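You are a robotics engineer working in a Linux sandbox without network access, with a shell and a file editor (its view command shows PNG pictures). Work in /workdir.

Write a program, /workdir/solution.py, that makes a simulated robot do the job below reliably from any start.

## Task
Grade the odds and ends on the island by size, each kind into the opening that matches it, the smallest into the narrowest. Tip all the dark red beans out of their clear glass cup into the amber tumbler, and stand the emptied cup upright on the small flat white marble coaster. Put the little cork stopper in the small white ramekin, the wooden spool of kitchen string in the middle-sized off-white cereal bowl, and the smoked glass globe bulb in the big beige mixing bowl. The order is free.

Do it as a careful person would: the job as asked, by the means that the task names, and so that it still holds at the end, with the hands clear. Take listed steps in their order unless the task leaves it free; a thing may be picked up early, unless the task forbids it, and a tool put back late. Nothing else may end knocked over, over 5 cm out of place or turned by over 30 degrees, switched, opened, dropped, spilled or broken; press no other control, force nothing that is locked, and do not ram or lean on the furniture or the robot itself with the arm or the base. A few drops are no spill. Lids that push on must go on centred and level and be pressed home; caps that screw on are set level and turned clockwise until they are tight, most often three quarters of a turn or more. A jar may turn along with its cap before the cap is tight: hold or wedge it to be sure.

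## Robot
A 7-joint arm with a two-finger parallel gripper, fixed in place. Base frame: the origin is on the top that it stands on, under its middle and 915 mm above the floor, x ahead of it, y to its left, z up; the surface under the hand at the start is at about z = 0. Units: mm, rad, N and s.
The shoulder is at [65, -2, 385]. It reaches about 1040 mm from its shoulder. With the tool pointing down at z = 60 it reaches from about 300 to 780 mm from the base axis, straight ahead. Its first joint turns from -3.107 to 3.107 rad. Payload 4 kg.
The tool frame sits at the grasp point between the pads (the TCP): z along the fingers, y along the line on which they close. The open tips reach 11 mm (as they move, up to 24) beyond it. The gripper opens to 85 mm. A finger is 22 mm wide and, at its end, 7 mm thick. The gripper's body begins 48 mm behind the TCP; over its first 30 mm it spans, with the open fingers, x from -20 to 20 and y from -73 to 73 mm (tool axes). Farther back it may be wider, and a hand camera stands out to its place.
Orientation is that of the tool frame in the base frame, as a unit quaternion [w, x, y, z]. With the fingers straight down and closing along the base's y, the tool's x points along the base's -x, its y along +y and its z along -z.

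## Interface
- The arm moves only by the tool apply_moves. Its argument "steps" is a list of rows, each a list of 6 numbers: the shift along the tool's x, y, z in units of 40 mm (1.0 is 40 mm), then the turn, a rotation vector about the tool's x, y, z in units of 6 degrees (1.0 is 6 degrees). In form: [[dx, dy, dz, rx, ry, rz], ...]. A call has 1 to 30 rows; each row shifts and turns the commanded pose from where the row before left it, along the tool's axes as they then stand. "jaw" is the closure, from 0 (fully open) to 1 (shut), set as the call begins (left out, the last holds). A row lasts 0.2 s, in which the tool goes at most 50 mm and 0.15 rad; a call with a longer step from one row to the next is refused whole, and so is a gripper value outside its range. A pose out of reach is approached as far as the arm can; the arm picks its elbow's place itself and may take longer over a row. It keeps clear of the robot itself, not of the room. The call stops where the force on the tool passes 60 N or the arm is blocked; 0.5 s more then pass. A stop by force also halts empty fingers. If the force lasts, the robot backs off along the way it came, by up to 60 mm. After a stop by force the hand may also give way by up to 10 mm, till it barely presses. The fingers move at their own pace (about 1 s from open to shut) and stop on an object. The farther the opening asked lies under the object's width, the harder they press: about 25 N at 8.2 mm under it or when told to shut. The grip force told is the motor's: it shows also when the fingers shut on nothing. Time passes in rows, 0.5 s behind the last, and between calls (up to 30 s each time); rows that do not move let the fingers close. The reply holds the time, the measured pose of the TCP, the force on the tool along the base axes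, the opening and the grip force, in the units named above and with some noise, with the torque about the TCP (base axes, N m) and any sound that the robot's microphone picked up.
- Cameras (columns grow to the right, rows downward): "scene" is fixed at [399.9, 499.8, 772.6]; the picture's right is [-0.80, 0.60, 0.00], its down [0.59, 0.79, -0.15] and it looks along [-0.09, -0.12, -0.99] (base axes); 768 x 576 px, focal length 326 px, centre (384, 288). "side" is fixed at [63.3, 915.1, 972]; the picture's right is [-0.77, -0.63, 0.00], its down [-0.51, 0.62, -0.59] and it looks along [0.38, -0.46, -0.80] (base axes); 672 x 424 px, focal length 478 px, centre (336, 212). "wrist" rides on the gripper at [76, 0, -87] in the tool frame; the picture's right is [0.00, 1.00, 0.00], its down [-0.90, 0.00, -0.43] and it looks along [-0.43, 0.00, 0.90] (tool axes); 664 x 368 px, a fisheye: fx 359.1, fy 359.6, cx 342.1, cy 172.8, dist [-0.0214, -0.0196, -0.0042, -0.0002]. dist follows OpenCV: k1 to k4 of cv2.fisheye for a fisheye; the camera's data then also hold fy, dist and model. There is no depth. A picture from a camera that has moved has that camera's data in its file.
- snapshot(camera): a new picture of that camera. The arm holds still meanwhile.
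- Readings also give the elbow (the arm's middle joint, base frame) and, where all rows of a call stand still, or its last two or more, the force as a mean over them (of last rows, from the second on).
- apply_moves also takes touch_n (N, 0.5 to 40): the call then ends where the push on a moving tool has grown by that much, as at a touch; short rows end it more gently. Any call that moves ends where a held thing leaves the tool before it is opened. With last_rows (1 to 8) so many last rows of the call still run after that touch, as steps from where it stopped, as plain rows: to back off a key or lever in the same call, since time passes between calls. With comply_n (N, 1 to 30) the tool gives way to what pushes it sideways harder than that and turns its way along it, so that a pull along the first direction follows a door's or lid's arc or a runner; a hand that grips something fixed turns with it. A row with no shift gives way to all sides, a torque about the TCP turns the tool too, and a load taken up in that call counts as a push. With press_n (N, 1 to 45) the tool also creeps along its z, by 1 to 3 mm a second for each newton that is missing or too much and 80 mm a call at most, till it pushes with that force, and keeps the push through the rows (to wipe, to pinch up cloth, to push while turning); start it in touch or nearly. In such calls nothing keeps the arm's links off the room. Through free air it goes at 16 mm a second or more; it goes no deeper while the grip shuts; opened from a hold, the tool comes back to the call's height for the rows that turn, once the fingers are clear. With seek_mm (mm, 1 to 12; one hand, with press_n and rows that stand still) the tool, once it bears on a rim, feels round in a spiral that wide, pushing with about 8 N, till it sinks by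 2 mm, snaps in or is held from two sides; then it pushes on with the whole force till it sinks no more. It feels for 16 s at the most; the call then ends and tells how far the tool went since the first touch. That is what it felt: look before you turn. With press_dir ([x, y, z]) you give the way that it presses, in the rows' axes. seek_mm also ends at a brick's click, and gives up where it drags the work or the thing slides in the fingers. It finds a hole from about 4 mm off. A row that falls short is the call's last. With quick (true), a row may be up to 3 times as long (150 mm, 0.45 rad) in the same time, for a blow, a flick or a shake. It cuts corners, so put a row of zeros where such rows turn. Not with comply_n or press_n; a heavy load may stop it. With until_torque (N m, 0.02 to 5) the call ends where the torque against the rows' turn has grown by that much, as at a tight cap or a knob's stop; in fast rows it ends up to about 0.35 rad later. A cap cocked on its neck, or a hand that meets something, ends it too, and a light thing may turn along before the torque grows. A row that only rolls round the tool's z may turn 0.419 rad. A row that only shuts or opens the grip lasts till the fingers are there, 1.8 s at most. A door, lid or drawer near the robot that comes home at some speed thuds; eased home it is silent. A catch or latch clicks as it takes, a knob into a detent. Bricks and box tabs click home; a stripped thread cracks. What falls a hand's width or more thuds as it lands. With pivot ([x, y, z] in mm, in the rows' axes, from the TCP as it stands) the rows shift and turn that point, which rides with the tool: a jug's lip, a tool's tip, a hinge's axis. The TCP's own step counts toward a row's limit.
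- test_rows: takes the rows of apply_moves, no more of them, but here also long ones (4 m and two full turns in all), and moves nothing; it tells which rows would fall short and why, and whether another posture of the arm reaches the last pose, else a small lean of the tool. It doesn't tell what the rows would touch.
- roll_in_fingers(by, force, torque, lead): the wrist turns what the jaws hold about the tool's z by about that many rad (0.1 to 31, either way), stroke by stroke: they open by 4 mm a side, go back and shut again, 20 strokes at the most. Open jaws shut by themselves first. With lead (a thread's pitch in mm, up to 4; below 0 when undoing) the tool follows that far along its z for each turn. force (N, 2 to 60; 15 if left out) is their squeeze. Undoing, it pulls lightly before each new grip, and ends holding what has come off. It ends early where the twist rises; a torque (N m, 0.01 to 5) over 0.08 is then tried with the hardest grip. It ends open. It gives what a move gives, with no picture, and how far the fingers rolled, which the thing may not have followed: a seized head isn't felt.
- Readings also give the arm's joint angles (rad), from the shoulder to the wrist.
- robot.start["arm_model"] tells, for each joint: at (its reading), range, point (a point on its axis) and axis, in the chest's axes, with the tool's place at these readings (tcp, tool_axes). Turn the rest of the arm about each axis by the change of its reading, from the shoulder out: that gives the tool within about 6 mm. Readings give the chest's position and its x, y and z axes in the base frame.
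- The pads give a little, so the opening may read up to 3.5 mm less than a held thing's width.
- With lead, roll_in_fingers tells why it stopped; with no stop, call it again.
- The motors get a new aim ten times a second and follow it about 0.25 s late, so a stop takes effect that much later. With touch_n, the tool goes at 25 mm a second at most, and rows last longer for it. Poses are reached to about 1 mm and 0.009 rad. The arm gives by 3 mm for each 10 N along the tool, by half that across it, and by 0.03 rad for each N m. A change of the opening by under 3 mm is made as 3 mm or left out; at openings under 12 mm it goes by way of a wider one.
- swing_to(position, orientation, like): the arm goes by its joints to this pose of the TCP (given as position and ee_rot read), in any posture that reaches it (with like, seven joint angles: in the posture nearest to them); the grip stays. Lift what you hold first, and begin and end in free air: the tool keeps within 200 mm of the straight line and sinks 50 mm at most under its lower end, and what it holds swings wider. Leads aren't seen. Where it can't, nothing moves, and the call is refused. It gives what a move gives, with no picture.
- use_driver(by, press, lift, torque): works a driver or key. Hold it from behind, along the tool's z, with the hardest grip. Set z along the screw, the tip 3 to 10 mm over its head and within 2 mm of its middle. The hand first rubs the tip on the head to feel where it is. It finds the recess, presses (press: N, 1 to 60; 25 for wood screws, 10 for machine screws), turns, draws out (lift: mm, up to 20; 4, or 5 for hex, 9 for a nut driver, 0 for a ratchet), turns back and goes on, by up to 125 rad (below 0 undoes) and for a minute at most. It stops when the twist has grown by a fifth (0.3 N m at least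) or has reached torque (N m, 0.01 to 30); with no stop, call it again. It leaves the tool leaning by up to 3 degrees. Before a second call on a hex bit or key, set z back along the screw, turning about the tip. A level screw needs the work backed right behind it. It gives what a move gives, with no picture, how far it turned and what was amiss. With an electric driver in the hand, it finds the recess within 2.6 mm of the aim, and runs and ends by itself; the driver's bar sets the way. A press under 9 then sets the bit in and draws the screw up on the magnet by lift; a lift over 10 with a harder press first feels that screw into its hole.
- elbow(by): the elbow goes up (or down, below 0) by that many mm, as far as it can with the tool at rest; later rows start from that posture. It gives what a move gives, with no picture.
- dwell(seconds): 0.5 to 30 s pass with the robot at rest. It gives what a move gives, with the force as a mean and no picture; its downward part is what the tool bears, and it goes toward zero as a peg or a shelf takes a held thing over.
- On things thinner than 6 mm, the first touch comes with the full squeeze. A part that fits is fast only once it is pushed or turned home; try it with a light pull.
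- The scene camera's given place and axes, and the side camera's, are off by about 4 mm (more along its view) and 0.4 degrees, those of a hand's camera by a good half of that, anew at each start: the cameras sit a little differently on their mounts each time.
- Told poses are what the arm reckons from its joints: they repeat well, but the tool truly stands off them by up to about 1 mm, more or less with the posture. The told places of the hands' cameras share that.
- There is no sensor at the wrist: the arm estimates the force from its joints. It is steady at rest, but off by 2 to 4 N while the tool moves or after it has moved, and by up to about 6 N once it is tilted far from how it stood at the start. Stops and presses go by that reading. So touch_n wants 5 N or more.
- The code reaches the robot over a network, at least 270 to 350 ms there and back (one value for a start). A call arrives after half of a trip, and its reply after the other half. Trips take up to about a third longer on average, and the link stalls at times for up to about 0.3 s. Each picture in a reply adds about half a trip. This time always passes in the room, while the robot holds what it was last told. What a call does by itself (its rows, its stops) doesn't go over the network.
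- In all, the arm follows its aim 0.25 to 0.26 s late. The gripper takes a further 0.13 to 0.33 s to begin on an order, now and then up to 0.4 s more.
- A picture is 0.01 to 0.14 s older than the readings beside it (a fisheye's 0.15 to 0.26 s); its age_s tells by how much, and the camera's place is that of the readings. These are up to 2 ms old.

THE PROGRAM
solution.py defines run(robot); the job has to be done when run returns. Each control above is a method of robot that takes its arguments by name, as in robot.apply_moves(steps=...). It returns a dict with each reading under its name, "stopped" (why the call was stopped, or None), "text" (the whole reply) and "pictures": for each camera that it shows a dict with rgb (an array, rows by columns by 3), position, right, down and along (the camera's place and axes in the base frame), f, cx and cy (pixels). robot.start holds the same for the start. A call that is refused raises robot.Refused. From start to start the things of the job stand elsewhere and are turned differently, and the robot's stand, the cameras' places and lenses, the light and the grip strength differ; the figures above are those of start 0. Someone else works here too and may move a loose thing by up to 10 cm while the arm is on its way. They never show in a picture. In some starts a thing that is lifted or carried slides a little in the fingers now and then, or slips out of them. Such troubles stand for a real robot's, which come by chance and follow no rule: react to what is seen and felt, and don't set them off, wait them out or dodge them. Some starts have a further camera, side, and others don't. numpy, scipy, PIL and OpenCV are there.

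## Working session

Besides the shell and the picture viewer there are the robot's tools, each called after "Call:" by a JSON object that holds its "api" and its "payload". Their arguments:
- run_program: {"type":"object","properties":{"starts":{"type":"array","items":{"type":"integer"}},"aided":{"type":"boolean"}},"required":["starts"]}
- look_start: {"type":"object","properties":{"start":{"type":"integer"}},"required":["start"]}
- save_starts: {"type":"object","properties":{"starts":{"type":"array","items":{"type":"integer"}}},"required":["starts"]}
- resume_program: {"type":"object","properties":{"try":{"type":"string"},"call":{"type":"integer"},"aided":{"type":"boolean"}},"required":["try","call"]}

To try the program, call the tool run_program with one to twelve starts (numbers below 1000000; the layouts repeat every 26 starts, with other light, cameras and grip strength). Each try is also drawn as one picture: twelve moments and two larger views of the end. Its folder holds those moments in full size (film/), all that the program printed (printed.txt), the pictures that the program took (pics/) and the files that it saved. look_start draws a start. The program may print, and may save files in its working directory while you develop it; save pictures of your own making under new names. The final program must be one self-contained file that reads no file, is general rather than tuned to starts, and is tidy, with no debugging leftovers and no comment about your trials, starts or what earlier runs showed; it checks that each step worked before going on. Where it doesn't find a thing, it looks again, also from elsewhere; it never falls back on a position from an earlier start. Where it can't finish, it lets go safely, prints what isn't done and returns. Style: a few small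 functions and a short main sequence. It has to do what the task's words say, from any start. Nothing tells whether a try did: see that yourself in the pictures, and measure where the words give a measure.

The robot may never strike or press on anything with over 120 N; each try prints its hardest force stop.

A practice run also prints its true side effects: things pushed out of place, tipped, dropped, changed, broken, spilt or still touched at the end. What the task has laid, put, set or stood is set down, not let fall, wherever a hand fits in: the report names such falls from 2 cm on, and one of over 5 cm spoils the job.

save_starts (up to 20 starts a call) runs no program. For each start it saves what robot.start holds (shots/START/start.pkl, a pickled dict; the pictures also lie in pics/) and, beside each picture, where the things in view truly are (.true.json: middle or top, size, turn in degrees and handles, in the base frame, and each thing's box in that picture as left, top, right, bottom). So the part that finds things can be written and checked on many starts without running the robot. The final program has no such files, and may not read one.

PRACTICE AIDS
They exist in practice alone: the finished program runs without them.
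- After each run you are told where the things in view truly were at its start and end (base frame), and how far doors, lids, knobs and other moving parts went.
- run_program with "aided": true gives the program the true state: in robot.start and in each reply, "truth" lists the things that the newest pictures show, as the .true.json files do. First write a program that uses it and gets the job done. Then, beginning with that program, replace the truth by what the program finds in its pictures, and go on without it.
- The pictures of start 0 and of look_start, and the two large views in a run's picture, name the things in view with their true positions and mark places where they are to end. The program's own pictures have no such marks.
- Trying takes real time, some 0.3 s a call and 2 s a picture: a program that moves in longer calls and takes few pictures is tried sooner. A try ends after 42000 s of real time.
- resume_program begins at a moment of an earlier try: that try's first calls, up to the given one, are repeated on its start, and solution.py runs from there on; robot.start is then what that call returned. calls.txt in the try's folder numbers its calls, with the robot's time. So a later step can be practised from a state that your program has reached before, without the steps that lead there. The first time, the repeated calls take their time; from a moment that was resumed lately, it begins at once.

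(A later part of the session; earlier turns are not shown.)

```bash
cd /workdir && cat src/a_head.py src/b_geom.py src/c_arm.py
```

```text
"""Grade the bulb, the spool and the cork into their bowls, and tip the beans into the tumbler.

Things are found by their rims and colours in pictures from several sides, and found once more from
close by before the hand gets to them. Each move is first tried on a model of the arm. A step that
does not work out raises Setback; the hand then draws clear, looks anew and tries again.
"""

import contextlib
import copy
import functools
import itertools
from collections import namedtuple

import cv2
import numpy as np
from scipy.optimize import least_squares
from scipy.spatial.transform import Rotation

deg = np.radians
UP = np.array([0.0, 0.0, 1.0])

CUP, TUMBLER, COASTER = "bean cup", "amber tumbler", "coaster"
CORK, SPOOL, BULB = "cork", "spool", "bulb"
RAMEKIN, CEREAL, MIXING = "ramekin", "cereal bowl", "mixing bowl"
PLACE_FOR = {BULB: MIXING, SPOOL: CEREAL, CORK: RAMEKIN, CUP: COASTER}

# The radius and height (mm) of each thing's top edge, the height at which its colour shows best,
# its lightness, yellowness and redness against the marble, and the least score that counts as seen.
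Kind = namedtuple("Kind", "name radius height level colour least")
BEANS = ((-9, -0.4), (-0.3, 0.2), (0.06, 9))
KINDS = {kind.name: kind for kind in (
    Kind(CUP, 38.5, 100, 40, BEANS, 0.15),
    Kind(TUMBLER, 31, 100, 100, ((-0.9, -0.1), (0.14, 0.9), (0.04, 0.5)), 0.26),
    Kind(SPOOL, 29.5, 60, 60, ((-0.35, 0.15), (0.14, 0.4), (0.025, 0.11)), 0.38),
    Kind(MIXING, 108.5, 90, 60, ((-0.3, 0.25), (-0.03, 0.1), (-0.02, 0.035)), 0.28),
    Kind(CEREAL, 71.5, 60, 60, ((-0.2, 0.4), (-0.2, -0.02), (-0.03, 0.03)), 0.35),
    Kind(RAMEKIN, 44.5, 40, 40, ((-0.25, 0.4), (-0.2, -0.025), (-0.03, 0.03)), 0.38),
    Kind(COASTER, 48, 8, 8, ((0.02, 0.6), (-0.25, -0.04), (-0.06, 0.04)), 0.38),
    Kind(BULB, 44, 42, 42, ((-9, -0.2), (-0.05, 0.3), (-0.15, -0.015)), 0.14),
    Kind(CORK, 11.5, 34, 34, ((-0.5, 0.1), (0.08, 0.32), (0.055, 0.18)), 0.3),
)}
EMPTY_CUP = KINDS[CUP]._replace(colour=((-9, 9),) * 3, least=0.3)
WOOD = ((-0.5, 0.2), (0.07, 0.4), (0.0, 0.12))
DARK = ((-9, -0.3), (-9, 0.0), (-9, 9))
STRING = ((0.0, 0.7), (-0.25, -0.015), (-0.04, 0.035))
FLANGE = ((-0.6, 0.3), (0.07, 0.45), (0.015, 0.15))

# A thing on its side: the height at which it is judged, the least score that counts as seen, and patches
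# that have a colour or lack it, each with its middle and its half size along and across the thing's axis.
Lying = namedtuple("Lying", "level least patches")
LYING = {
    SPOOL: Lying(51, 0.11, [((0, 0), (22, 21), STRING, True),
                            *(((along, 0), (2.5, 20), FLANGE, True) for along in (-30, 30)),
                            *(((along, 0), (2.5, 20), STRING, False) for along in (-30, 30))]),
    CORK: Lying(14, 0.37, [((0, 0), (17, 11), KINDS[CORK].colour, True),
                           *(((0, across), (15, 4), KINDS[CORK].colour, False) for across in (-20, 20)),
                           *(((along, 0), (4, 9), KINDS[CORK].colour, False) for along in (-30, 30))]),
}
HOLLOW = {RAMEKIN: 36, CEREAL: 58, MIXING: 92}
FLOOR = {RAMEKIN: 6, CEREAL: 7, MIXING: 8, COASTER: 8}
BULB_TILT = deg(19)
BULB_NECK = ((-96, 12), (-75, 12), (-68, 12.5), (-60, 15), (-52, 20))

# Openings (mm): to come at a thing, the least and the most that mean it is held, and to let go of it.
Jaws = namedtuple("Jaws", "wide least most release")
JAWS = {BULB: Jaws(85, 18, 82, 85), SPOOL: Jaws(85, 48, 66, 74), CORK: Jaws(52, 12, 40, 36), CUP: Jaws(85, 64, 81, 85)}

FOREARM = (50, 52, 55, 65, 80, 100)  # radii of the balls kept clear from the wrist to the elbow
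SHOULDER_LIMIT = 30.0  # N m of the arm's own weight up to which it lifts the full cup with ease
TRIES = 5


class Setback(Exception):
    """A step did not work out; the text says why."""
# ---------------------------------------------------------------- geometry

def turn(axis, angle):
    """Rotation matrices about one axis, for one angle or an array of them."""
    angle = np.asarray(angle, float)
    vectors = angle.reshape(-1, 1) * np.asarray(axis, float)
    return Rotation.from_rotvec(vectors).as_matrix().reshape(angle.shape + (3, 3))


def yaw(angle):
    return turn((0, 0, 1), angle)


def nod(angle):
    return turn((0, 1, 0), angle)


def roll(angle):
    return turn((1, 0, 0), angle)


def spin(axes):
    """Rotation vectors of rotation matrices."""
    return Rotation.from_matrix(axes.reshape(-1, 3, 3)).as_rotvec().reshape(axes.shape[:-1])


def heading(angle):
    return np.stack([np.cos(angle), np.sin(angle), 0 * angle], -1)


def azimuth(vector):
    return np.arctan2(vector[1], vector[0])


def aim(bearing, pitch):
    """Tool axes with the fingers along a bearing, dipped by pitch, and the camera on top."""
    return yaw(bearing) @ nod(np.pi / 2 + np.asarray(pitch)) @ yaw(np.pi)


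def frame(place=(0, 0, 0), axes=np.eye(3)):
    pose = np.zeros(np.broadcast_shapes(np.shape(place)[:-1], axes.shape[:-2]) + (4, 4))
    pose[..., :3, :3], pose[..., :3, 3], pose[..., 3, 3] = axes, place, 1
    return pose


def raised(pose, by):
    return frame(pose[..., :3, 3] + by * UP, pose[..., :3, :3])


def backed(pose, by):
    return pose @ frame((0, 0, -by))


def carried(pose, points):
    return points @ np.swapaxes(pose[..., :3, :3], -1, -2) + pose[..., None, :3, 3]


def subdivided(poses, step, twist):
    """Poses along straight lines through the given ones, at most a step and a twist apart."""
    stations = [poses[0]]
    for here, goal in zip(poses, poses[1:]):
        shift, rotation = (goal - here)[:3, 3], spin(here[:3, :3].T @ goal[:3, :3])
        count = int(np.ceil(max(np.linalg.norm(shift) / step, np.linalg.norm(rotation) / twist, 1e-6)))
        shares = np.arange(1, count + 1) / count
        stations.extend(frame(here[:3, 3] + np.outer(shares, shift), here[:3, :3] @ turn(rotation, shares)))
    return np.array(stations)


def grid(centre, half, step):
    line = step * np.arange(-np.ceil(half / step), np.ceil(half / step) + 1)
    return np.stack([*np.meshgrid(centre[0] + line, centre[1] + line), np.zeros((len(line),) * 2)], -1)


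def apart(a, b):
    """Level distance between places."""
    return np.linalg.norm(a[..., :2] - b[..., :2], axis=-1)


def unit(vectors):
    return vectors / np.linalg.norm(vectors, axis=-1, keepdims=True)


def beyond(shift, slack):
    """The part of a shift that is more than the slack."""
    return shift * max(1 - slack / (np.linalg.norm(shift) + 1e-9), 0)
# ---------------------------------------------------------------- the arm

def tip_reach(opening):
    return 24 - 13 * (opening / 85) ** 3


def hand_balls(opening):
    """Balls (x, y, z, radius in the tool frame) that cover the hand and the wrist."""
    half, tip = opening / 2, tip_reach(opening)
    side = [(x, half + 3, z, 5) for x in (-7, 7) for z in (tip - 4, tip - 16, tip - 28)]
    side += [(0, half + 10, tip - 45, 14), (0, 0.45 * half + 42, -55, 14), (0, 55, -80, 16),
             (0, 0.4 * half + 14, -60, 19), (55, 28, -160, 22), (-43, 9, -93, 12), (-43, 9, -114, 12)]
    middle = [(0, 0, -105, 38), (80, 0, -94, 23), (55, 0, -160, 22), (0, 0, -285, 48), (0, 0, -315, 52)]
    middle += [(0, 0, z, 41) for z in range(-135, -260, -30)]
    return np.array(side + [(x, -y, z, r) for x, y, z, r in side] + middle, float)


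def gaps(points, radii, tubes):
    """The least distance from balls to upright tubes (x, y, inner radius, outer radius, top)."""
    least = np.full(points.shape[:-2], 1000.0)
    low, high = points.reshape(-1, 3).min(0) - 150, points.reshape(-1, 3).max(0) + 150
    for x, y, inner, outer, top in tubes:
        if low[0] < x < high[0] and low[1] < y < high[1]:
            out = np.hypot(points[..., 0] - x, points[..., 1] - y)
            across, above = np.maximum(out - outer, inner - out if inner else -outer), points[..., 2] - top
            away = np.hypot(np.maximum(across, 0), np.maximum(above, 0)) + np.minimum(np.maximum(across, above), 0)
            least = np.minimum(least, (away - radii).min(-1))
    return least


class Arm:
    """The robot's moves, with a model of its joints to try a move out before making it."""

    def __init__(self, robot):
        self.robot, self.state = robot, robot.start
        model = robot.start["arm_model"]
        points = np.array(model["point"])
        self.shoulder = np.array([*points[0][:2], points[1][2]]) + robot.start["chest position"]
        self.foot = self.shoulder * (1, 1, 0)
        self.upper = np.linalg.norm(points[3] - points[1])
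        self.fore = np.linalg.norm(points[5] - points[3])
        self.hand = np.linalg.norm(model["tcp"] - points[5])
        self.limits = np.array(model["range"])
        self.laden = False

    @property
    def pose(self):
        w, x, y, z = self.state["ee_rot"]
        return frame(self.state["position"], Rotation.from_quat([x, y, z, w]).as_matrix())

    @property
    def angles(self):
        return np.array(self.state["joint angles"])

    @property
    def opening(self):
        return self.state["opening"]

    def bearing(self, place):
        return azimuth(place - self.foot)

    def posture(self, pose):
        """Elbow-up joint angles for tool poses."""
        x, y, z = np.moveaxis(pose[..., :3, 3] - self.hand * pose[..., :3, 2] - self.shoulder, -1, 0)
        cosine = (x * x + y * y + z * z - self.upper ** 2 - self.fore ** 2) / (2 * self.upper * self.fore)
        base, bend = np.arctan2(y, x), np.arccos(np.clip(cosine, -1, 0.999))
        lean = np.arctan2(np.hypot(x, y), z) - np.arctan2(np.sin(bend), self.upper / self.fore + np.cos(bend))
        wrist = np.swapaxes(yaw(base) @ nod(lean + bend), -1, -2) @ pose[..., :3, :3] @ yaw(np.pi)
        sign = np.where(wrist[..., 2, 0] > 0, -1, 1)
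        twist = -np.arctan2(sign * wrist[..., 1, 2], sign * wrist[..., 0, 2])
        flex = sign * np.arccos(np.clip(wrist[..., 2, 2], -1, 1))
        last = -np.arctan2(sign * wrist[..., 2, 1], -sign * wrist[..., 2, 0])
        return np.stack([base, lean, 0 * lean, bend, twist, flex, last], -1)

    def chain(self, angles):
        """The tool's pose, and each joint's place and axis."""
        lengths = (0, 0, self.upper, 0, self.fore, 0, self.hand)
        directions = np.array([UP, (0, 1, 0), -UP, (0, 1, 0), -UP, (0, 1, 0), -UP])
        place, axes, places, lines = np.zeros(angles.shape[:-1] + (3,)) + self.shoulder, np.eye(3), [], []
        for k, (length, direction) in enumerate(zip(lengths, directions)):
            axes = axes @ turn(direction, angles[..., k])
            places.append(place)
            lines.append(axes @ direction)
            place = place + length * axes[..., 2]
        return frame(place, axes @ yaw(np.pi)), np.stack(places, -2), np.stack(lines, -2)

    def strain(self, angles):
        """By how many N m the arm's weight passes the shoulder's limit."""
        pose, places, lines = self.chain(angles)
        ends = np.stack([places[..., 3, :], places[..., 5, :], pose[..., :3, 3]], -1) - self.shoulder[:, None]
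        moment = np.cross(ends @ (1.98, 1.98, 1.11), -9.81e-3 * UP)
        return np.maximum((moment * lines[..., 1, :]).sum(-1) - SHOULDER_LIMIT, 0)

    def follow(self, angles, paths):
        """The joint angles along paths (paths x steps x 4 x 4) when the joints move as little as they can."""
        trail, misses = [], []
        for goal in np.swapaxes(paths, 0, 1):
            for _ in range(4):
                pose, places, lines = self.chain(angles)
                miss = np.c_[(goal - pose)[:, :3, 3] / 300, spin(goal[:, :3, :3] @ np.swapaxes(pose[:, :3, :3], 1, 2))]
                rates = np.concatenate([np.cross(lines, pose[:, None, :3, 3] - places) / 300, lines], -1)
                step = rates @ np.linalg.solve(np.swapaxes(rates, 1, 2) @ rates + 1e-3 * np.eye(6), miss[..., None])
                angles = angles + np.clip(step[..., 0], -0.4, 0.4)
            trail.append(angles)
            misses.append(300 * np.linalg.norm(miss, axis=1))
        return np.stack(trail, 1), np.max(misses, 0)

    def approaches(self, goals):
        """The joint angles on the way from where the arm is to each goal."""
        arcs = np.array([self.arc(goal, 0) for goal in goals])
        return self.follow(np.tile(self.angles, (len(goals), 1)), arcs)[0]

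    def awkwardness(self, trail):
        """What it costs that joints near their limits, the wrist nears the column or the elbow swings low."""
        places = self.chain(trail)[1]
        slack = np.minimum(trail - self.limits[:, 0], self.limits[:, 1] - trail).min(-1)
        slack = np.minimum(slack, trail[..., 3] - 0.15)
        costs = [np.maximum(20 - 150 * slack, 6 - 15 * slack), 150 - apart(places[..., 5, :], self.foot),
                 10 * (np.abs(trail[..., 2]) - 0.8), (380 - places[..., 3, 2]) / 25]
        return np.maximum(costs, 0).max(-1).sum(0)

    def merit(self, paths, balls, obstacles, from_here=False, strain_cost=0):
        """A score for each path: roughly the room left round the arm in mm, less what is hard on the joints."""
        lead = self.approaches(paths[:, 0]) if from_here else self.posture(paths[:, :1])
        trail, miss = self.follow(lead[:, -1], paths)
        places = self.chain(trail)[1]
        forearm = np.linspace(places[..., 5, :], places[..., 3, :], len(FOREARM), axis=-2)
        points, radii = np.concatenate([carried(paths, balls[:, :3]), forearm], -2), np.r_[balls[:, 3], FOREARM]
        above_top = (points[..., 2] - radii)[..., radii > 10].min(-1)
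        room = np.minimum(gaps(points, radii, obstacles), above_top).min(-1)
        cost = self.awkwardness(trail) + 0.5 * from_here * self.awkwardness(lead) + 10 * np.maximum(miss - 2, 0)
        cost += strain_cost * self.strain(trail).max(-1) ** 2
        return np.interp(room, (-100, 4, 13, 48), (-200, 4, 13, 22)) - cost

    def drawn_in(self, poses):
        """Poses moved level toward the base, as far as it takes to reach them."""
        wrist = poses[..., :3, 3] - self.hand * poses[..., :3, 2] - self.shoulder
        farthest = np.sqrt(np.maximum((0.99 * (self.upper + self.fore)) ** 2 - wrist[..., 2] ** 2, 0))
        return frame(np.minimum(farthest / apart(wrist, 0 * UP) - 1, 0)[..., None] * wrist * (1, 1, 0)) @ poses

    def arc(self, goal, height, count=24):
        """A way to the goal: up to a height, round the base, and down."""
        bearings = [self.bearing(pose[:3, 3]) for pose in (self.pose, goal)]
        first, last = np.linalg.inv(frame(self.foot, yaw(bearings))) @ [self.pose, goal]
        share = np.linspace(0, 1, count)
        axes = first[:3, :3] @ turn(spin(first[:3, :3].T @ last[:3, :3]), share)
        way = frame(self.foot, yaw(np.linspace(*bearings, count))) @ frame(np.linspace(first, last, count)[:, :3, 3], axes)
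        way[:, 2, 3] = np.maximum(way[:, 2, 3], height)
        way = self.drawn_in(way)
        return np.concatenate([[(way[0] + self.pose) / 2], way, [(way[-1] + goal) / 2, goal]])

    def send(self, poses, step, twist=0.12, **options):
        """Take the tool through poses, lifting the elbow whenever it swings low; what stopped it, if anything did."""
        ahead = np.reshape(poses, (-1, 4, 4))
        while len(ahead):
            stations = subdivided([self.pose, *ahead], step, twist)
            trail = self.follow(self.angles[None], stations[None, 1:31])[0][0]
            low = (np.abs(trail[:, 2]) > 0.9) & (self.chain(trail)[1][:, 3, 2] < 400)
            count = min(max(low.argmax() + 1, 4) if low.any() else 30, len(trail))
            moves = np.linalg.inv(stations[:count]) @ stations[1:count + 1]
            rows = np.c_[moves[:, :3, 3] / 40, np.degrees(spin(moves[:, :3, :3])) / 6]
            self.state = self.robot.apply_moves(steps=rows.tolist(), **options)
            if self.state["stopped"]:
                return self.state["stopped"]
            ahead = stations[count + 1:]
            if np.linalg.norm((self.pose - stations[count])[:3, 3]) > 15:
                return "the arm fell short"
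            if low.any():
                self.lift_elbow()
        return None

    def glide(self, poses, step, twist=0.12, **options):
        """Take the tool through poses, and make sure that it arrives."""
        stopped = self.send(poses, step, twist, **options)
        if stopped:
            raise Setback(f"a move was cut short ({stopped})")

    def travel(self, goal, balls, obstacles):
        """Go to the goal on the lowest arc that keeps clear."""
        heights = np.arange(100, 460, 40)
        ways = np.array([self.arc(goal, height) for height in heights])
        scores = self.merit(ways, balls, obstacles, True, 3 * self.laden)
        if scores.max() + 1.5 * self.awkwardness(self.angles[None]) < -25:
            raise Setback("there is no clear way")
        way = ways[np.argmax(scores - 0.02 * heights)]
        kept = [self.pose, way[1]] if way[1, 2, 3] > self.pose[2, 3] + 5 else [self.pose]
        for pose in way[2:-3]:
            if apart(pose[:3, 3], kept[-1][:3, 3]) > 60 or np.linalg.norm(spin(kept[-1][:3, :3].T @ pose[:3, :3])) > 0.2:
                kept.append(pose)
        kept += [way[-3], goal] if way[-3, 2, 3] > goal[2, 3] + 5 else [goal]
        self.glide(kept[1:], *(18, 0.06) if self.laden else (40, 0.12))

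    def lift_elbow(self):
        if abs(self.angles[2]) > 0.45 and not (self.laden and self.strain(self.posture(self.pose)) > 0.5):
            self.state = self.robot.elbow(by=300)

    def reach(self, goal, obstacles):
        """Take the empty hand to the goal, untwisting the wrist high up if it would arrive wound up."""
        self.lift_elbow()
        like, arrival = self.posture(goal), self.approaches([goal])[0, -1]
        if np.abs(arrival[4:]).max() > 2.2 and np.abs(arrival - like).max() > 1.5:
            self.untwist(goal)
        self.travel(goal, hand_balls(85), obstacles)
        self.lift_elbow()

    def untwist(self, goal):
        """Swing to high over the goal, into the posture that suits it."""
        high = self.drawn_in(raised(goal, max(300 - goal[2, 3], 0)))
        self.rise(300)
        self.swing(high, self.follow(self.posture(goal)[None], np.linspace(goal, high, 6)[None])[0][0, -1])

    def swing(self, pose, like):
        x, y, z, w = Rotation.from_matrix(pose[:3, :3]).as_quat().tolist()
        try:
            self.state = self.robot.swing_to(position=pose[:3, 3].tolist(), orientation=[w, x, y, z], like=like.tolist())
        except self.robot.Refused:
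            self.state = self.robot.elbow(by=300)

    def rise(self, height, step=40):
        """Go straight up to a height; a load at full stretch is drawn in until the shoulder bears it."""
        inward = 28 * self.laden * self.strain(self.angles) * heading(self.bearing(self.pose[:3, 3]))
        if inward.any():
            self.glide([raised(self.pose, 10), frame(10 * UP - inward) @ self.pose], 3)
        if self.pose[2, 3] < height - 2:
            self.glide(self.drawn_in(raised(self.pose, height - self.pose[2, 3])), step)

    def jaws(self, opening):
        self.state = self.robot.apply_moves(steps=[[0.0] * 6], jaw=closure(opening))


def closure(opening):
    return float(np.clip(1 - opening / 85, 0, 1))
```

```bash
cd /workdir && cat src/d_sight.py src/e_scene.py
```

```text
# ---------------------------------------------------------------- pictures

class View:
    """A picture as lightness, yellowness and redness against the marble, less what some balls hide."""

    def __init__(self, picture, hiding=()):
        self.lens, self.on_hand = picture, "dist" in picture
        self.pose = frame(picture["position"], np.array([picture["right"], picture["down"], picture["along"]]).T)
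        rgb = cv2.GaussianBlur(picture["rgb"].astype(np.float32), (0, 0), 0.7)
        clear = (cv2.blur(rgb, (9, 9)).max(2) > 6).astype(np.uint8)
        for ball in hiding:
            ray = ball[:3] - self.pose[:3, 3]
            if unit(ray) @ self.pose[:3, 2] > 0.3:
                size = picture["f"] * np.arcsin(min(ball[3] / np.linalg.norm(ray), 1))
                cv2.circle(clear, self.pixels(ball[:3]).astype(int).tolist(), int(size), 0, -1)
        red, green, blue = np.moveaxis(np.log(rgb + 10), -1, 0)
        tones = np.dstack([(red + green + blue) / 3, green - blue, red - 1.3 * green + 0.3 * blue])
        tones -= np.median(tones[clear > 0], 0)
        self.layers = np.dstack([tones, cv2.erode(clear, np.ones((9, 9)))]).astype(np.float32)

    def moved(self, pose):
        view = copy.copy(self)
        view.pose = pose
        return view

    def within(self, pose):
        """The view with places given in the axes of a pose."""
        return self.moved(np.linalg.inv(pose) @ self.pose)

    def pixels(self, points):
        lens = self.lens
        x, y, z = np.moveaxis(((points - self.pose[:3, 3]) @ self.pose[:3, :3]).astype(np.float32), -1, 0)
        scale = 1 / np.maximum(z, 1)
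        if self.on_hand:
            out = np.hypot(x, y) + 1e-6
            angle = np.minimum(np.arctan2(out, z), 1.3)
            scale = angle * np.polyval(np.float32([*lens["dist"][::-1], 1]), angle * angle) / out
        return np.stack([lens["cx"] + lens["f"] * x * scale, lens["cy"] + lens.get("fy", lens["f"]) * y * scale], -1)

    def sample(self, points):
        """The tones at a sheet of points, and which of them are in sight."""
        layers = cv2.remap(self.layers, self.pixels(points).astype(np.float32), None, cv2.INTER_LINEAR)
        return layers[..., :3], layers[..., 3]


def likeness(tones, colour):
    """How well tones lie within a colour's ranges, from 0 to 1."""
    low, high = np.float32(colour).T
    return np.clip(0.5 + np.minimum(tones - low, high - tones) / np.float32([0.12, 0.04, 0.024]), 0, 1).prod(-1)


def spread(layer, kernel):
    return cv2.filter2D(layer, -1, kernel, borderType=cv2.BORDER_CONSTANT)


def ring_match(view, places, step, radius, height):
    """How much of a level circle round each place shows as an edge, and how much of it is in sight."""
    x, y, _ = np.moveaxis(grid((0, 0), radius + 2.5 * step, step), -1, 0)
    ring, doubled = np.exp(-((np.hypot(x, y) - radius) / step) ** 2), 2 * np.arctan2(y, x)
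    ring /= ring.sum()
    tones, seen = view.sample(places + height * UP)
    gx, gy = (cv2.Sobel(tones * np.float32([1, 1.5, 2]), -1, *order, scale=1 / 8) for order in ((1, 0), (0, 1)))
    seen = cv2.erode(seen, np.ones((3, 3)))
    scale = seen / ((gx * gx + gy * gy).sum(-1) + 0.012 ** 2)
    match = spread((gx * gx - gy * gy).sum(-1) * scale, ring * np.cos(doubled))
    match += spread((2 * gx * gy).sum(-1) * scale, ring * np.sin(doubled))
    if not view.on_hand:
        match = cv2.dilate(match, np.ones((5, 5)))
    return match, spread(seen, ring)


def colour_match(view, places, step, radius, height, colour):
    """How much of a level disc round each place has a colour, and how much of it is in sight."""
    disc = np.float32(apart(grid((0, 0), radius, step), 0 * UP) < radius)
    tones, seen = view.sample(places + height * UP)
    return [spread(layer, disc / disc.sum()) for layer in (likeness(tones, colour) * seen, seen)]


def evidence(views, kind, places, step):
    """For each place, the share of a thing's top edge and of its colour that the views show there."""
    edge, edge_seen, colour, colour_seen = sum(
        (1 if view.on_hand else 0.4) * np.array([
            *ring_match(view, places, step, kind.radius, kind.height),
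            *colour_match(view, places, step, 0.8 * kind.radius, kind.level, kind.colour)])
        for view in views)
    doubt = 0.15 * np.sqrt(len(views))
    return np.maximum(edge, 0) / (edge_seen + doubt), colour / (colour_seen + doubt)


def summit(score, places):
    """The highest score, and the middle of the peak that has it."""
    top = np.unravel_index(score.argmax(), score.shape)
    weight = np.maximum(score - 0.85 * score[top], 1e-9) * (apart(places, places[top]) < 5)
    return float(score[top]), np.tensordot(weight, places, 2) / weight.sum()


def colour_share(views, places, colour):
    """For each place, the share of the views in which it shows a colour."""
    samples = [view.sample(places) for view in views]
    return sum(likeness(tones, colour) * seen for tones, seen in samples) / sum((seen for _, seen in samples), 0.15 * np.sqrt(len(views)))


def free_for(name, places, taken):
    """At which places a thing can be, given the places of others: clear of them, or one in the other's hollow."""
    free = np.ones(places.shape[:-1], bool)
    for other, place in taken.items():
        small, large = sorted((name, other), key=lambda thing: thing in HOLLOW)
        inside = HOLLOW.get(large, 0) - KINDS[small].radius if small in (BULB, SPOOL, CORK) else 0
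        distance = apart(places, place)
        free &= (distance < inside) | (distance > KINDS[name].radius + KINDS[other].radius - 8)
    return free


def search(views, kind, centre, reach, step, taken):
    """How well a thing shows within reach of a centre, and its likeliest place beside the places taken."""
    places = grid(centre, reach + kind.radius + 4 * step, step)
    edge, colour = evidence(views, kind, places, step)
    allowed = free_for(kind.name, places, taken) & (apart(places, centre) < reach)
    return summit(edge * (0.15 + colour) * allowed, places)


def pinpoint(views, kind, near, reach=12):
    """How well a thing's top edge shows close to a place, and exactly where."""
    step = np.clip(min(np.linalg.norm(view.pose[:3, 3] - near - kind.height * UP) for view in views) / 330, 0.4, 1.3)
    places = grid(near, reach + kind.radius + 4 * step, step)
    edge, seen = sum(np.array(ring_match(view, places, step, kind.radius, kind.height)) for view in views)
    return summit(edge / (seen + 0.15) * (apart(places, near) < reach), places)


def lying_pose(views, name, near, reach, step, taken):
    """How well a thing shows on its side within reach of a pose, and its own pose, with x along its axis."""
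    (level, _, patches), places = LYING[name], grid(near[:3, 3], reach + 40, step)
    allowed = free_for(name, places, taken) & (apart(places, near[:3, 3]) < reach)
    shares = {colour: colour_share(views, places + level * UP, colour) for colour in {patch[2] for patch in patches}}
    fits = []
    for axes in near[:3, :3] @ yaw(deg(np.arange(-90, 90, 5 * step))):
        score, offsets = allowed, (grid((0, 0), 38, step) @ axes)[..., :2]
        for middle, half, colour, wanted in patches:
            box = np.clip((half - np.abs(offsets - middle)) / step + 0.5, 0, 1).prod(-1)
            share = spread(shares[colour], box / box.sum())
            score = score * (share if wanted else (1 - share) ** 2)
        fits.append((*summit(score, places), axes))
    score, place, axes = max(fits, key=lambda fit: fit[0])
    return score, frame(place, axes)


def camera_offset(views, places):
    """The error in the hand camera's mounting that makes its views agree on where the rims are."""
    sightings = []
    for view in views:
        for name in places.keys() - {BULB}:
            score, place = pinpoint([view], KINDS[name], places[name], 15)
            if score > 0.4:
                sightings.append((name, view.pose, place + KINDS[name].height * UP))
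    if len(sightings) < 10:
        return np.eye(4)
    names, poses, rims = map(np.array, zip(*sightings))
    rays = np.einsum("nij,ni->nj", poses[:, :3, :3], rims - poses[:, :3, 3])
    same = names[:, None] == names

    def offset(values):
        return frame(values[:3], turn(values[3:], 1 / 500))

    def misses(values):
        cameras = poses @ offset(values)
        lines = np.einsum("nij,nj->ni", cameras[:, :3, :3], rays)
        points = cameras[:, :3, 3] + lines * ((rims - cameras[:, :3, 3]) / lines)[:, 2:]
        return np.r_[(points - same @ points / same.sum(1, keepdims=True)).ravel(), values / 2.5]

    return offset(least_squares(misses, np.zeros(6), loss="soft_l1").x)


def find_things(views, kinds, centre, reach, taken):
    """The places of those of the things that the views show, standing or on their sides."""
    found = {}
    for kind in kinds:
        score, place = search(views, kind, centre, reach, 3, taken | found)
        if score > kind.least:
            found[kind.name] = place
        elif kind.name in LYING:
            score, pose = lying_pose(views, kind.name, frame(centre), reach, 3, taken | found)
            if score > LYING[kind.name].least:
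                found[kind.name] = pose[:3, 3]
    return found


def bulb_outline(view, poses):
    """For poses of the bulb (origin in the globe, cap along -x): the contrast round its globe and
    along its neck, each with the number of its points that are in sight."""
    centre, axis = poses[:, None, :3, 3], poses[:, None, :3, 0]
    ray = unit(centre - view.pose[:3, 3])
    across = unit(np.cross(axis, ray))
    angles, lengths = deg(np.linspace(-125, 125, 36))[:, None], np.tile(np.linspace(-92, -54, 11), 2)[:, None]
    outward = np.cos(angles) * np.cross(ray, across) + np.sin(angles) * across
    sides = np.repeat([1, -1], 11)[:, None] * across
    globe = centre + KINDS[BULB].radius * outward
    neck = centre + lengths * axis + np.interp(lengths, *zip(*BULB_NECK)) * sides
    sums = []
    for points, normals, tone in ((globe, 2 * outward, (-7, 7, 0)), (neck, 3 * sides, (-1, 10, 0))):
        (inside, seen), (outside, also_seen) = view.sample(points - normals), view.sample(points + normals)
        contrast = np.tanh((inside - outside) @ np.float32(tone))
        sums.append([(contrast * seen * also_seen).sum(1), (seen * also_seen).sum(1)])
    return np.array(sums)


def bulb_pose(views, near, reach=15):
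    """How well the bulb's outline shows close to a place, and the pose that fits it."""
    bearing = 0.0
    for half, step, swing, count in ((reach, 3, np.pi, 90), (4, 1, 0.15, 21)):
        places = grid(near, half, step).reshape(-1, 1, 3) + KINDS[BULB].height * UP
        poses = frame(places, yaw(bearing + np.linspace(-swing, swing, count)) @ nod(-BULB_TILT)).reshape(-1, 4, 4)
        sums = sum(bulb_outline(view, poses) for view in views)
        scores = sums[:, 0] / (sums[:, 1] + 4)
        best = scores.sum(0).argmax()
        near, bearing = poses[best, :3, 3], azimuth(poses[best, :3, 0])
    return scores[:, best].min(), poses[best]


def rim_shift(view, cup):
    """How far the rim of the held cup is from where its pose has it, in the cup's axes."""
    fits = []
    for slide in range(-24, 7, 2):
        score, place = pinpoint([view.within(cup @ frame(slide * UP))], KINDS[CUP], 0 * UP)
        fits.append((score - 0.002 * abs(slide), place + slide * UP))
    score, shift = max(fits, key=lambda fit: fit[0])
    return beyond(shift, 2) if score > 0.25 else 0 * UP


def coloured_area(view, pose, radius, colour):
    """The square millimetres of a disc round a pose that show a colour."""
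    places = grid((0, 0), radius, 1)
    tones, seen = view.within(pose).sample(places)
    return ((likeness(tones, colour) > 0.5) * seen * (apart(places, 0 * UP) < radius)).sum()


def bare_top(views, places):
    """Which places show the same veins in two views, so that nothing stands on them."""
    veins = []
    for view in views:
        tones, seen = view.sample(places)
        layer = tones[..., 1] - 0.5 * tones[..., 0]
        layer = cv2.GaussianBlur(layer, (0, 0), 1) - cv2.GaussianBlur(layer, (0, 0), 4)
        veins.append(cv2.erode(seen, np.ones((9, 9))) * layer / np.sqrt(cv2.blur(layer * layer, (9, 9)) + 0.004 ** 2))
    return np.any([cv2.blur(a * b, (15, 15)) > 0.55 for a, b in itertools.combinations(veins, 2)], 0)


def tall_clutter(views, centre, taken):
    """Tubes round what else stands on the top: wooden things are knife-block high, dark ones may be walls."""
    places = grid(centre, 680, 2.5)
    unknown = ~bare_top([view for view in views if view.on_hand], places) & (apart(places, 0 * UP) > 200)
    for name, place in taken.items():
        unknown &= apart(places, place) > KINDS[name].radius + 10
    tubes = []
    for colour, top, nearest in ((WOOD, 190, 0), (DARK, 450, 450)):
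        share = colour_share(views, places + 110 * UP, colour)
        solid = np.uint8(unknown & (share > 0.55) & (apart(places, 0 * UP) > nearest))
        solid = cv2.dilate(cv2.erode(solid, np.ones((15, 15))), np.ones((21, 21)))
        tubes += [(x, y, 0, 24, top) for x, y, _ in places[::12, ::12][solid[::12, ::12] > 0]]
    return tubes
# ---------------------------------------------------------------- the scene

# From where the island is looked over: bearing from the middle of the things, radius, height, pitch, twist.
OUTLOOKS = [(turn_by, 450, 370, deg(70), 0) for turn_by in (-0.6, -0.2, 0.2, 0.6)]
OUTLOOKS += [(0.4, 580, 340, deg(70), -1.4)]
OUTLOOKS += [(turn_by, 650, 330, deg(50), 0) for turn_by in (0.45, 0.15, -0.15, -0.45)]
OUTLOOKS += [(-0.4, 580, 340, deg(70), 1.4)]


class Scene:
    """Where the things stand, as they were last seen."""

    def __init__(self, arm):
        self.arm, self.mount = arm, np.eye(4)
        self.poses, self.clutter = {}, []
        self.filled, self.lying, self.poured = set(), set(), False
        self.doubted = set()  # missed by a close look
        self.unmoved = set()  # missed by a close look, but then found in the same place from elsewhere

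    def kind(self, name):
        return EMPTY_CUP if name == CUP and self.poured else KINDS[name]

    def place(self, name):
        return self.poses[name][:3, 3] * (1, 1, 0)

    def places(self, *skip):
        return {name: self.place(name) for name in self.poses if name not in skip}

    def support(self, place):
        """The bowl or the coaster under a place, if there is one."""
        under = [name for name in FLOOR.keys() & self.poses.keys() if apart(place, self.place(name)) < KINDS[name].radius]
        return under[0] if under else None

    def obstacles(self, *skip):
        tubes = list(self.clutter)
        for name in self.poses.keys() - set(skip):
            kind, (x, y, z) = KINDS[name], self.poses[name][:3, 3]
            if name == BULB:
                tubes += [(x, y, 0, 46, 90), (*carried(self.poses[name], np.array([(-72, 0, 0)]))[0, :2], 0, 26, 45)]
            elif name in self.filled:
                tubes.append((x, y, 0, kind.radius + 1, kind.height + 8))
            else:
                tubes.append((x, y, HOLLOW.get(name, 0), kind.radius + 1, z + kind.height + 1))
        return tubes

    def look(self, load=()):
        """A view from the hand, without the fingers and the balls of a load."""
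        fingers = [(x, y, z, 1.35 * radius + 2) for x, y, z, radius in hand_balls(self.arm.opening) if z > -85]
        hiding = np.array([*fingers, *load])
        hiding[:, :3] = carried(self.arm.pose, hiding[:, :3])
        view = View(self.arm.robot.snapshot(camera="wrist")["pictures"]["wrist"], hiding)
        return view.moved(view.pose @ self.mount)

    def fixed_views(self):
        robot = self.arm.robot
        cameras = [camera for camera in robot.start["pictures"] if camera != "wrist"]
        return [View(robot.snapshot(camera=camera)["pictures"][camera]) for camera in cameras]

    def middle_bearing(self, views):
        """The bearing of the middle of the things, from a rough search if they are not known yet."""
        places = self.places().values()
        if len(places) < 5:
            ahead = self.arm.foot + 600 * heading(self.arm.bearing(self.arm.pose[:3, 3]))
            places = [search(views, kind, ahead, 750, 5, {})[1] for kind in KINDS.values() if kind.name != CORK]
        return np.median([self.arm.bearing(place) for place in places])

    def tour(self, bearing, farther):
        """Views of the island from each outlook that the empty hand gets to."""
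        views = []
        for turn_by, radius, height, pitch, twist in OUTLOOKS:
            place = self.arm.foot + (radius + farther) * heading(bearing + turn_by) + height * UP
            pose = frame(place, aim(bearing + turn_by, pitch) @ yaw(twist))
            if not views:
                self.arm.rise(300)
                self.arm.swing(pose, self.arm.posture(pose))
            with contextlib.suppress(Setback):
                self.arm.travel(pose, hand_balls(85), self.obstacles())
                views.append(self.look())
        self.arm.lift_elbow()
        return views

    def survey(self, names, needed):
        """Look the island over for the named things, and again from elsewhere while a needed one is missing."""
        kinds, fixed, moving = [self.kind(name) for name in names], self.fixed_views(), []
        bearing = self.middle_bearing(fixed + [self.look()])
        for shift, farther in ((0, 0), (0.35, 40), (-0.35, -60)):
            moving += self.tour(bearing + shift, farther)
            fixed += self.fixed_views()
            centre = self.arm.foot + 620 * heading(bearing + shift)
            found = find_things(moving + fixed, kinds, centre, 620 + 400 * abs(shift), self.places(*names))
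            if found.keys() >= set(needed):
                break
        offset = camera_offset(moving, found)
        self.mount, moving = self.mount @ offset, [view.moved(view.pose @ offset) for view in moving]
        for name, place in found.items():
            self.settle(name, moving, place)
        self.clutter = tall_clutter(moving + fixed, self.arm.foot + 560 * heading(bearing), self.places())
        for name in set(needed) - found.keys():
            self.poses.pop(name, None)

    def fit(self, name, views, near):
        """How well a thing shows close to a pose, and its exact pose."""
        floor, place = frame(near[2, 3] * UP), near[:3, 3] * (1, 1, 0)
        if name == BULB:
            return bulb_pose(views, place)
        views = [view.within(floor) for view in views]
        if name in self.lying:
            score, pose = lying_pose(views, name, frame(place, near[:3, :3]), 16, 1, {})
            return score, floor @ pose
        score, place = pinpoint(views, KINDS[name], place, 14)
        return score, floor @ frame(place)

    def settle(self, name, views, near):
        """Note a thing's exact pose from views that show it near a place."""
        floor = frame(FLOOR.get(self.support(near), 0) * (name in PLACE_FOR) * UP)
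        self.lying.discard(name)
        if name in LYING and search(views, KINDS[name], near, 15, 3, {})[0] < 0.8 * KINDS[name].least:
            self.lying.add(name)
        pose = self.fit(name, views, floor @ frame(near))[1]
        self.unmoved.discard(name)
        if name in self.doubted and name in self.poses and np.abs(pose - self.poses[name]).max() < 6:
            self.unmoved.add(name)
        self.doubted.discard(name)
        self.poses[name] = pose

    def look_round(self, name, balls, load=()):
        """Find one thing again from three sides above its last place, wider apart to see past a load."""
        near, views = self.place(name), []
        pitch = deg(np.interp(apart(near, self.arm.foot), (450, 950), (75, 40)))
        above = frame(near + 80 * UP, aim(self.arm.bearing(near), pitch))
        self.arm.lift_elbow()
        for aside in (-220, 0, 220) if len(load) else (-150, 0, 150):
            with contextlib.suppress(Setback):
                self.arm.travel(above @ frame((55, aside, -190)), balls, self.obstacles())
                views.append(self.look(load))
        found = find_things(views + self.fixed_views(), [self.kind(name)], near, 160, self.places(name))
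        if not views or not found:
            raise Setback(f"the {name} is not to be seen")
        self.settle(name, views, found[name])

    def confirm(self, name, views, slack=0):
        """Make sure that a thing is still in its place, and correct that place by what is more than the slack."""
        near = self.poses[name]
        score, pose = self.fit(name, views, near)
        if name == BULB:
            there = score > 0.25 and near[:3, 0] @ pose[:3, 0] > 0.96
        elif name in self.lying:
            there = score > LYING[name].least
        else:
            views = [view.within(frame(near[2, 3] * UP)) for view in views]
            kind, others = self.kind(name), self.places(name, CUP, COASTER)
            here, around = (search(views, kind, pose[:3, 3], reach, 2, others)[0] for reach in (10, 115))
            there = score > (0.2 if here > 0.7 * around else 0.55)
        if there and apart(pose[:3, 3], near[:3, 3]) < 13:
            shift = beyond((pose - near)[:3, 3], slack)
            self.poses[name] = frame(near[:3, 3] + shift, pose[:3, :3]) if shift.any() else near
        else:
            self.doubt(name)

    def doubt(self, name):
        if name not in self.unmoved:
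            self.doubted.add(name)
            raise Setback(f"the {name} is not where it was")

    def watch_glasses(self, view, beside):
        """Make sure that neither tall glass shows in a new place beside a thing that the hand is going to."""
        for name in {CUP, TUMBLER} & self.poses.keys() - {beside}:
            if not self.poured or name == TUMBLER:
                score, place = search([view], KINDS[name], self.place(name), 110, 3, self.places(name))
                moved = apart(place, self.place(name)) > 20 and score > 0.7 * KINDS[name].least
                if moved and apart(place, self.place(beside)) < 170:
                    self.doubt(name)
```

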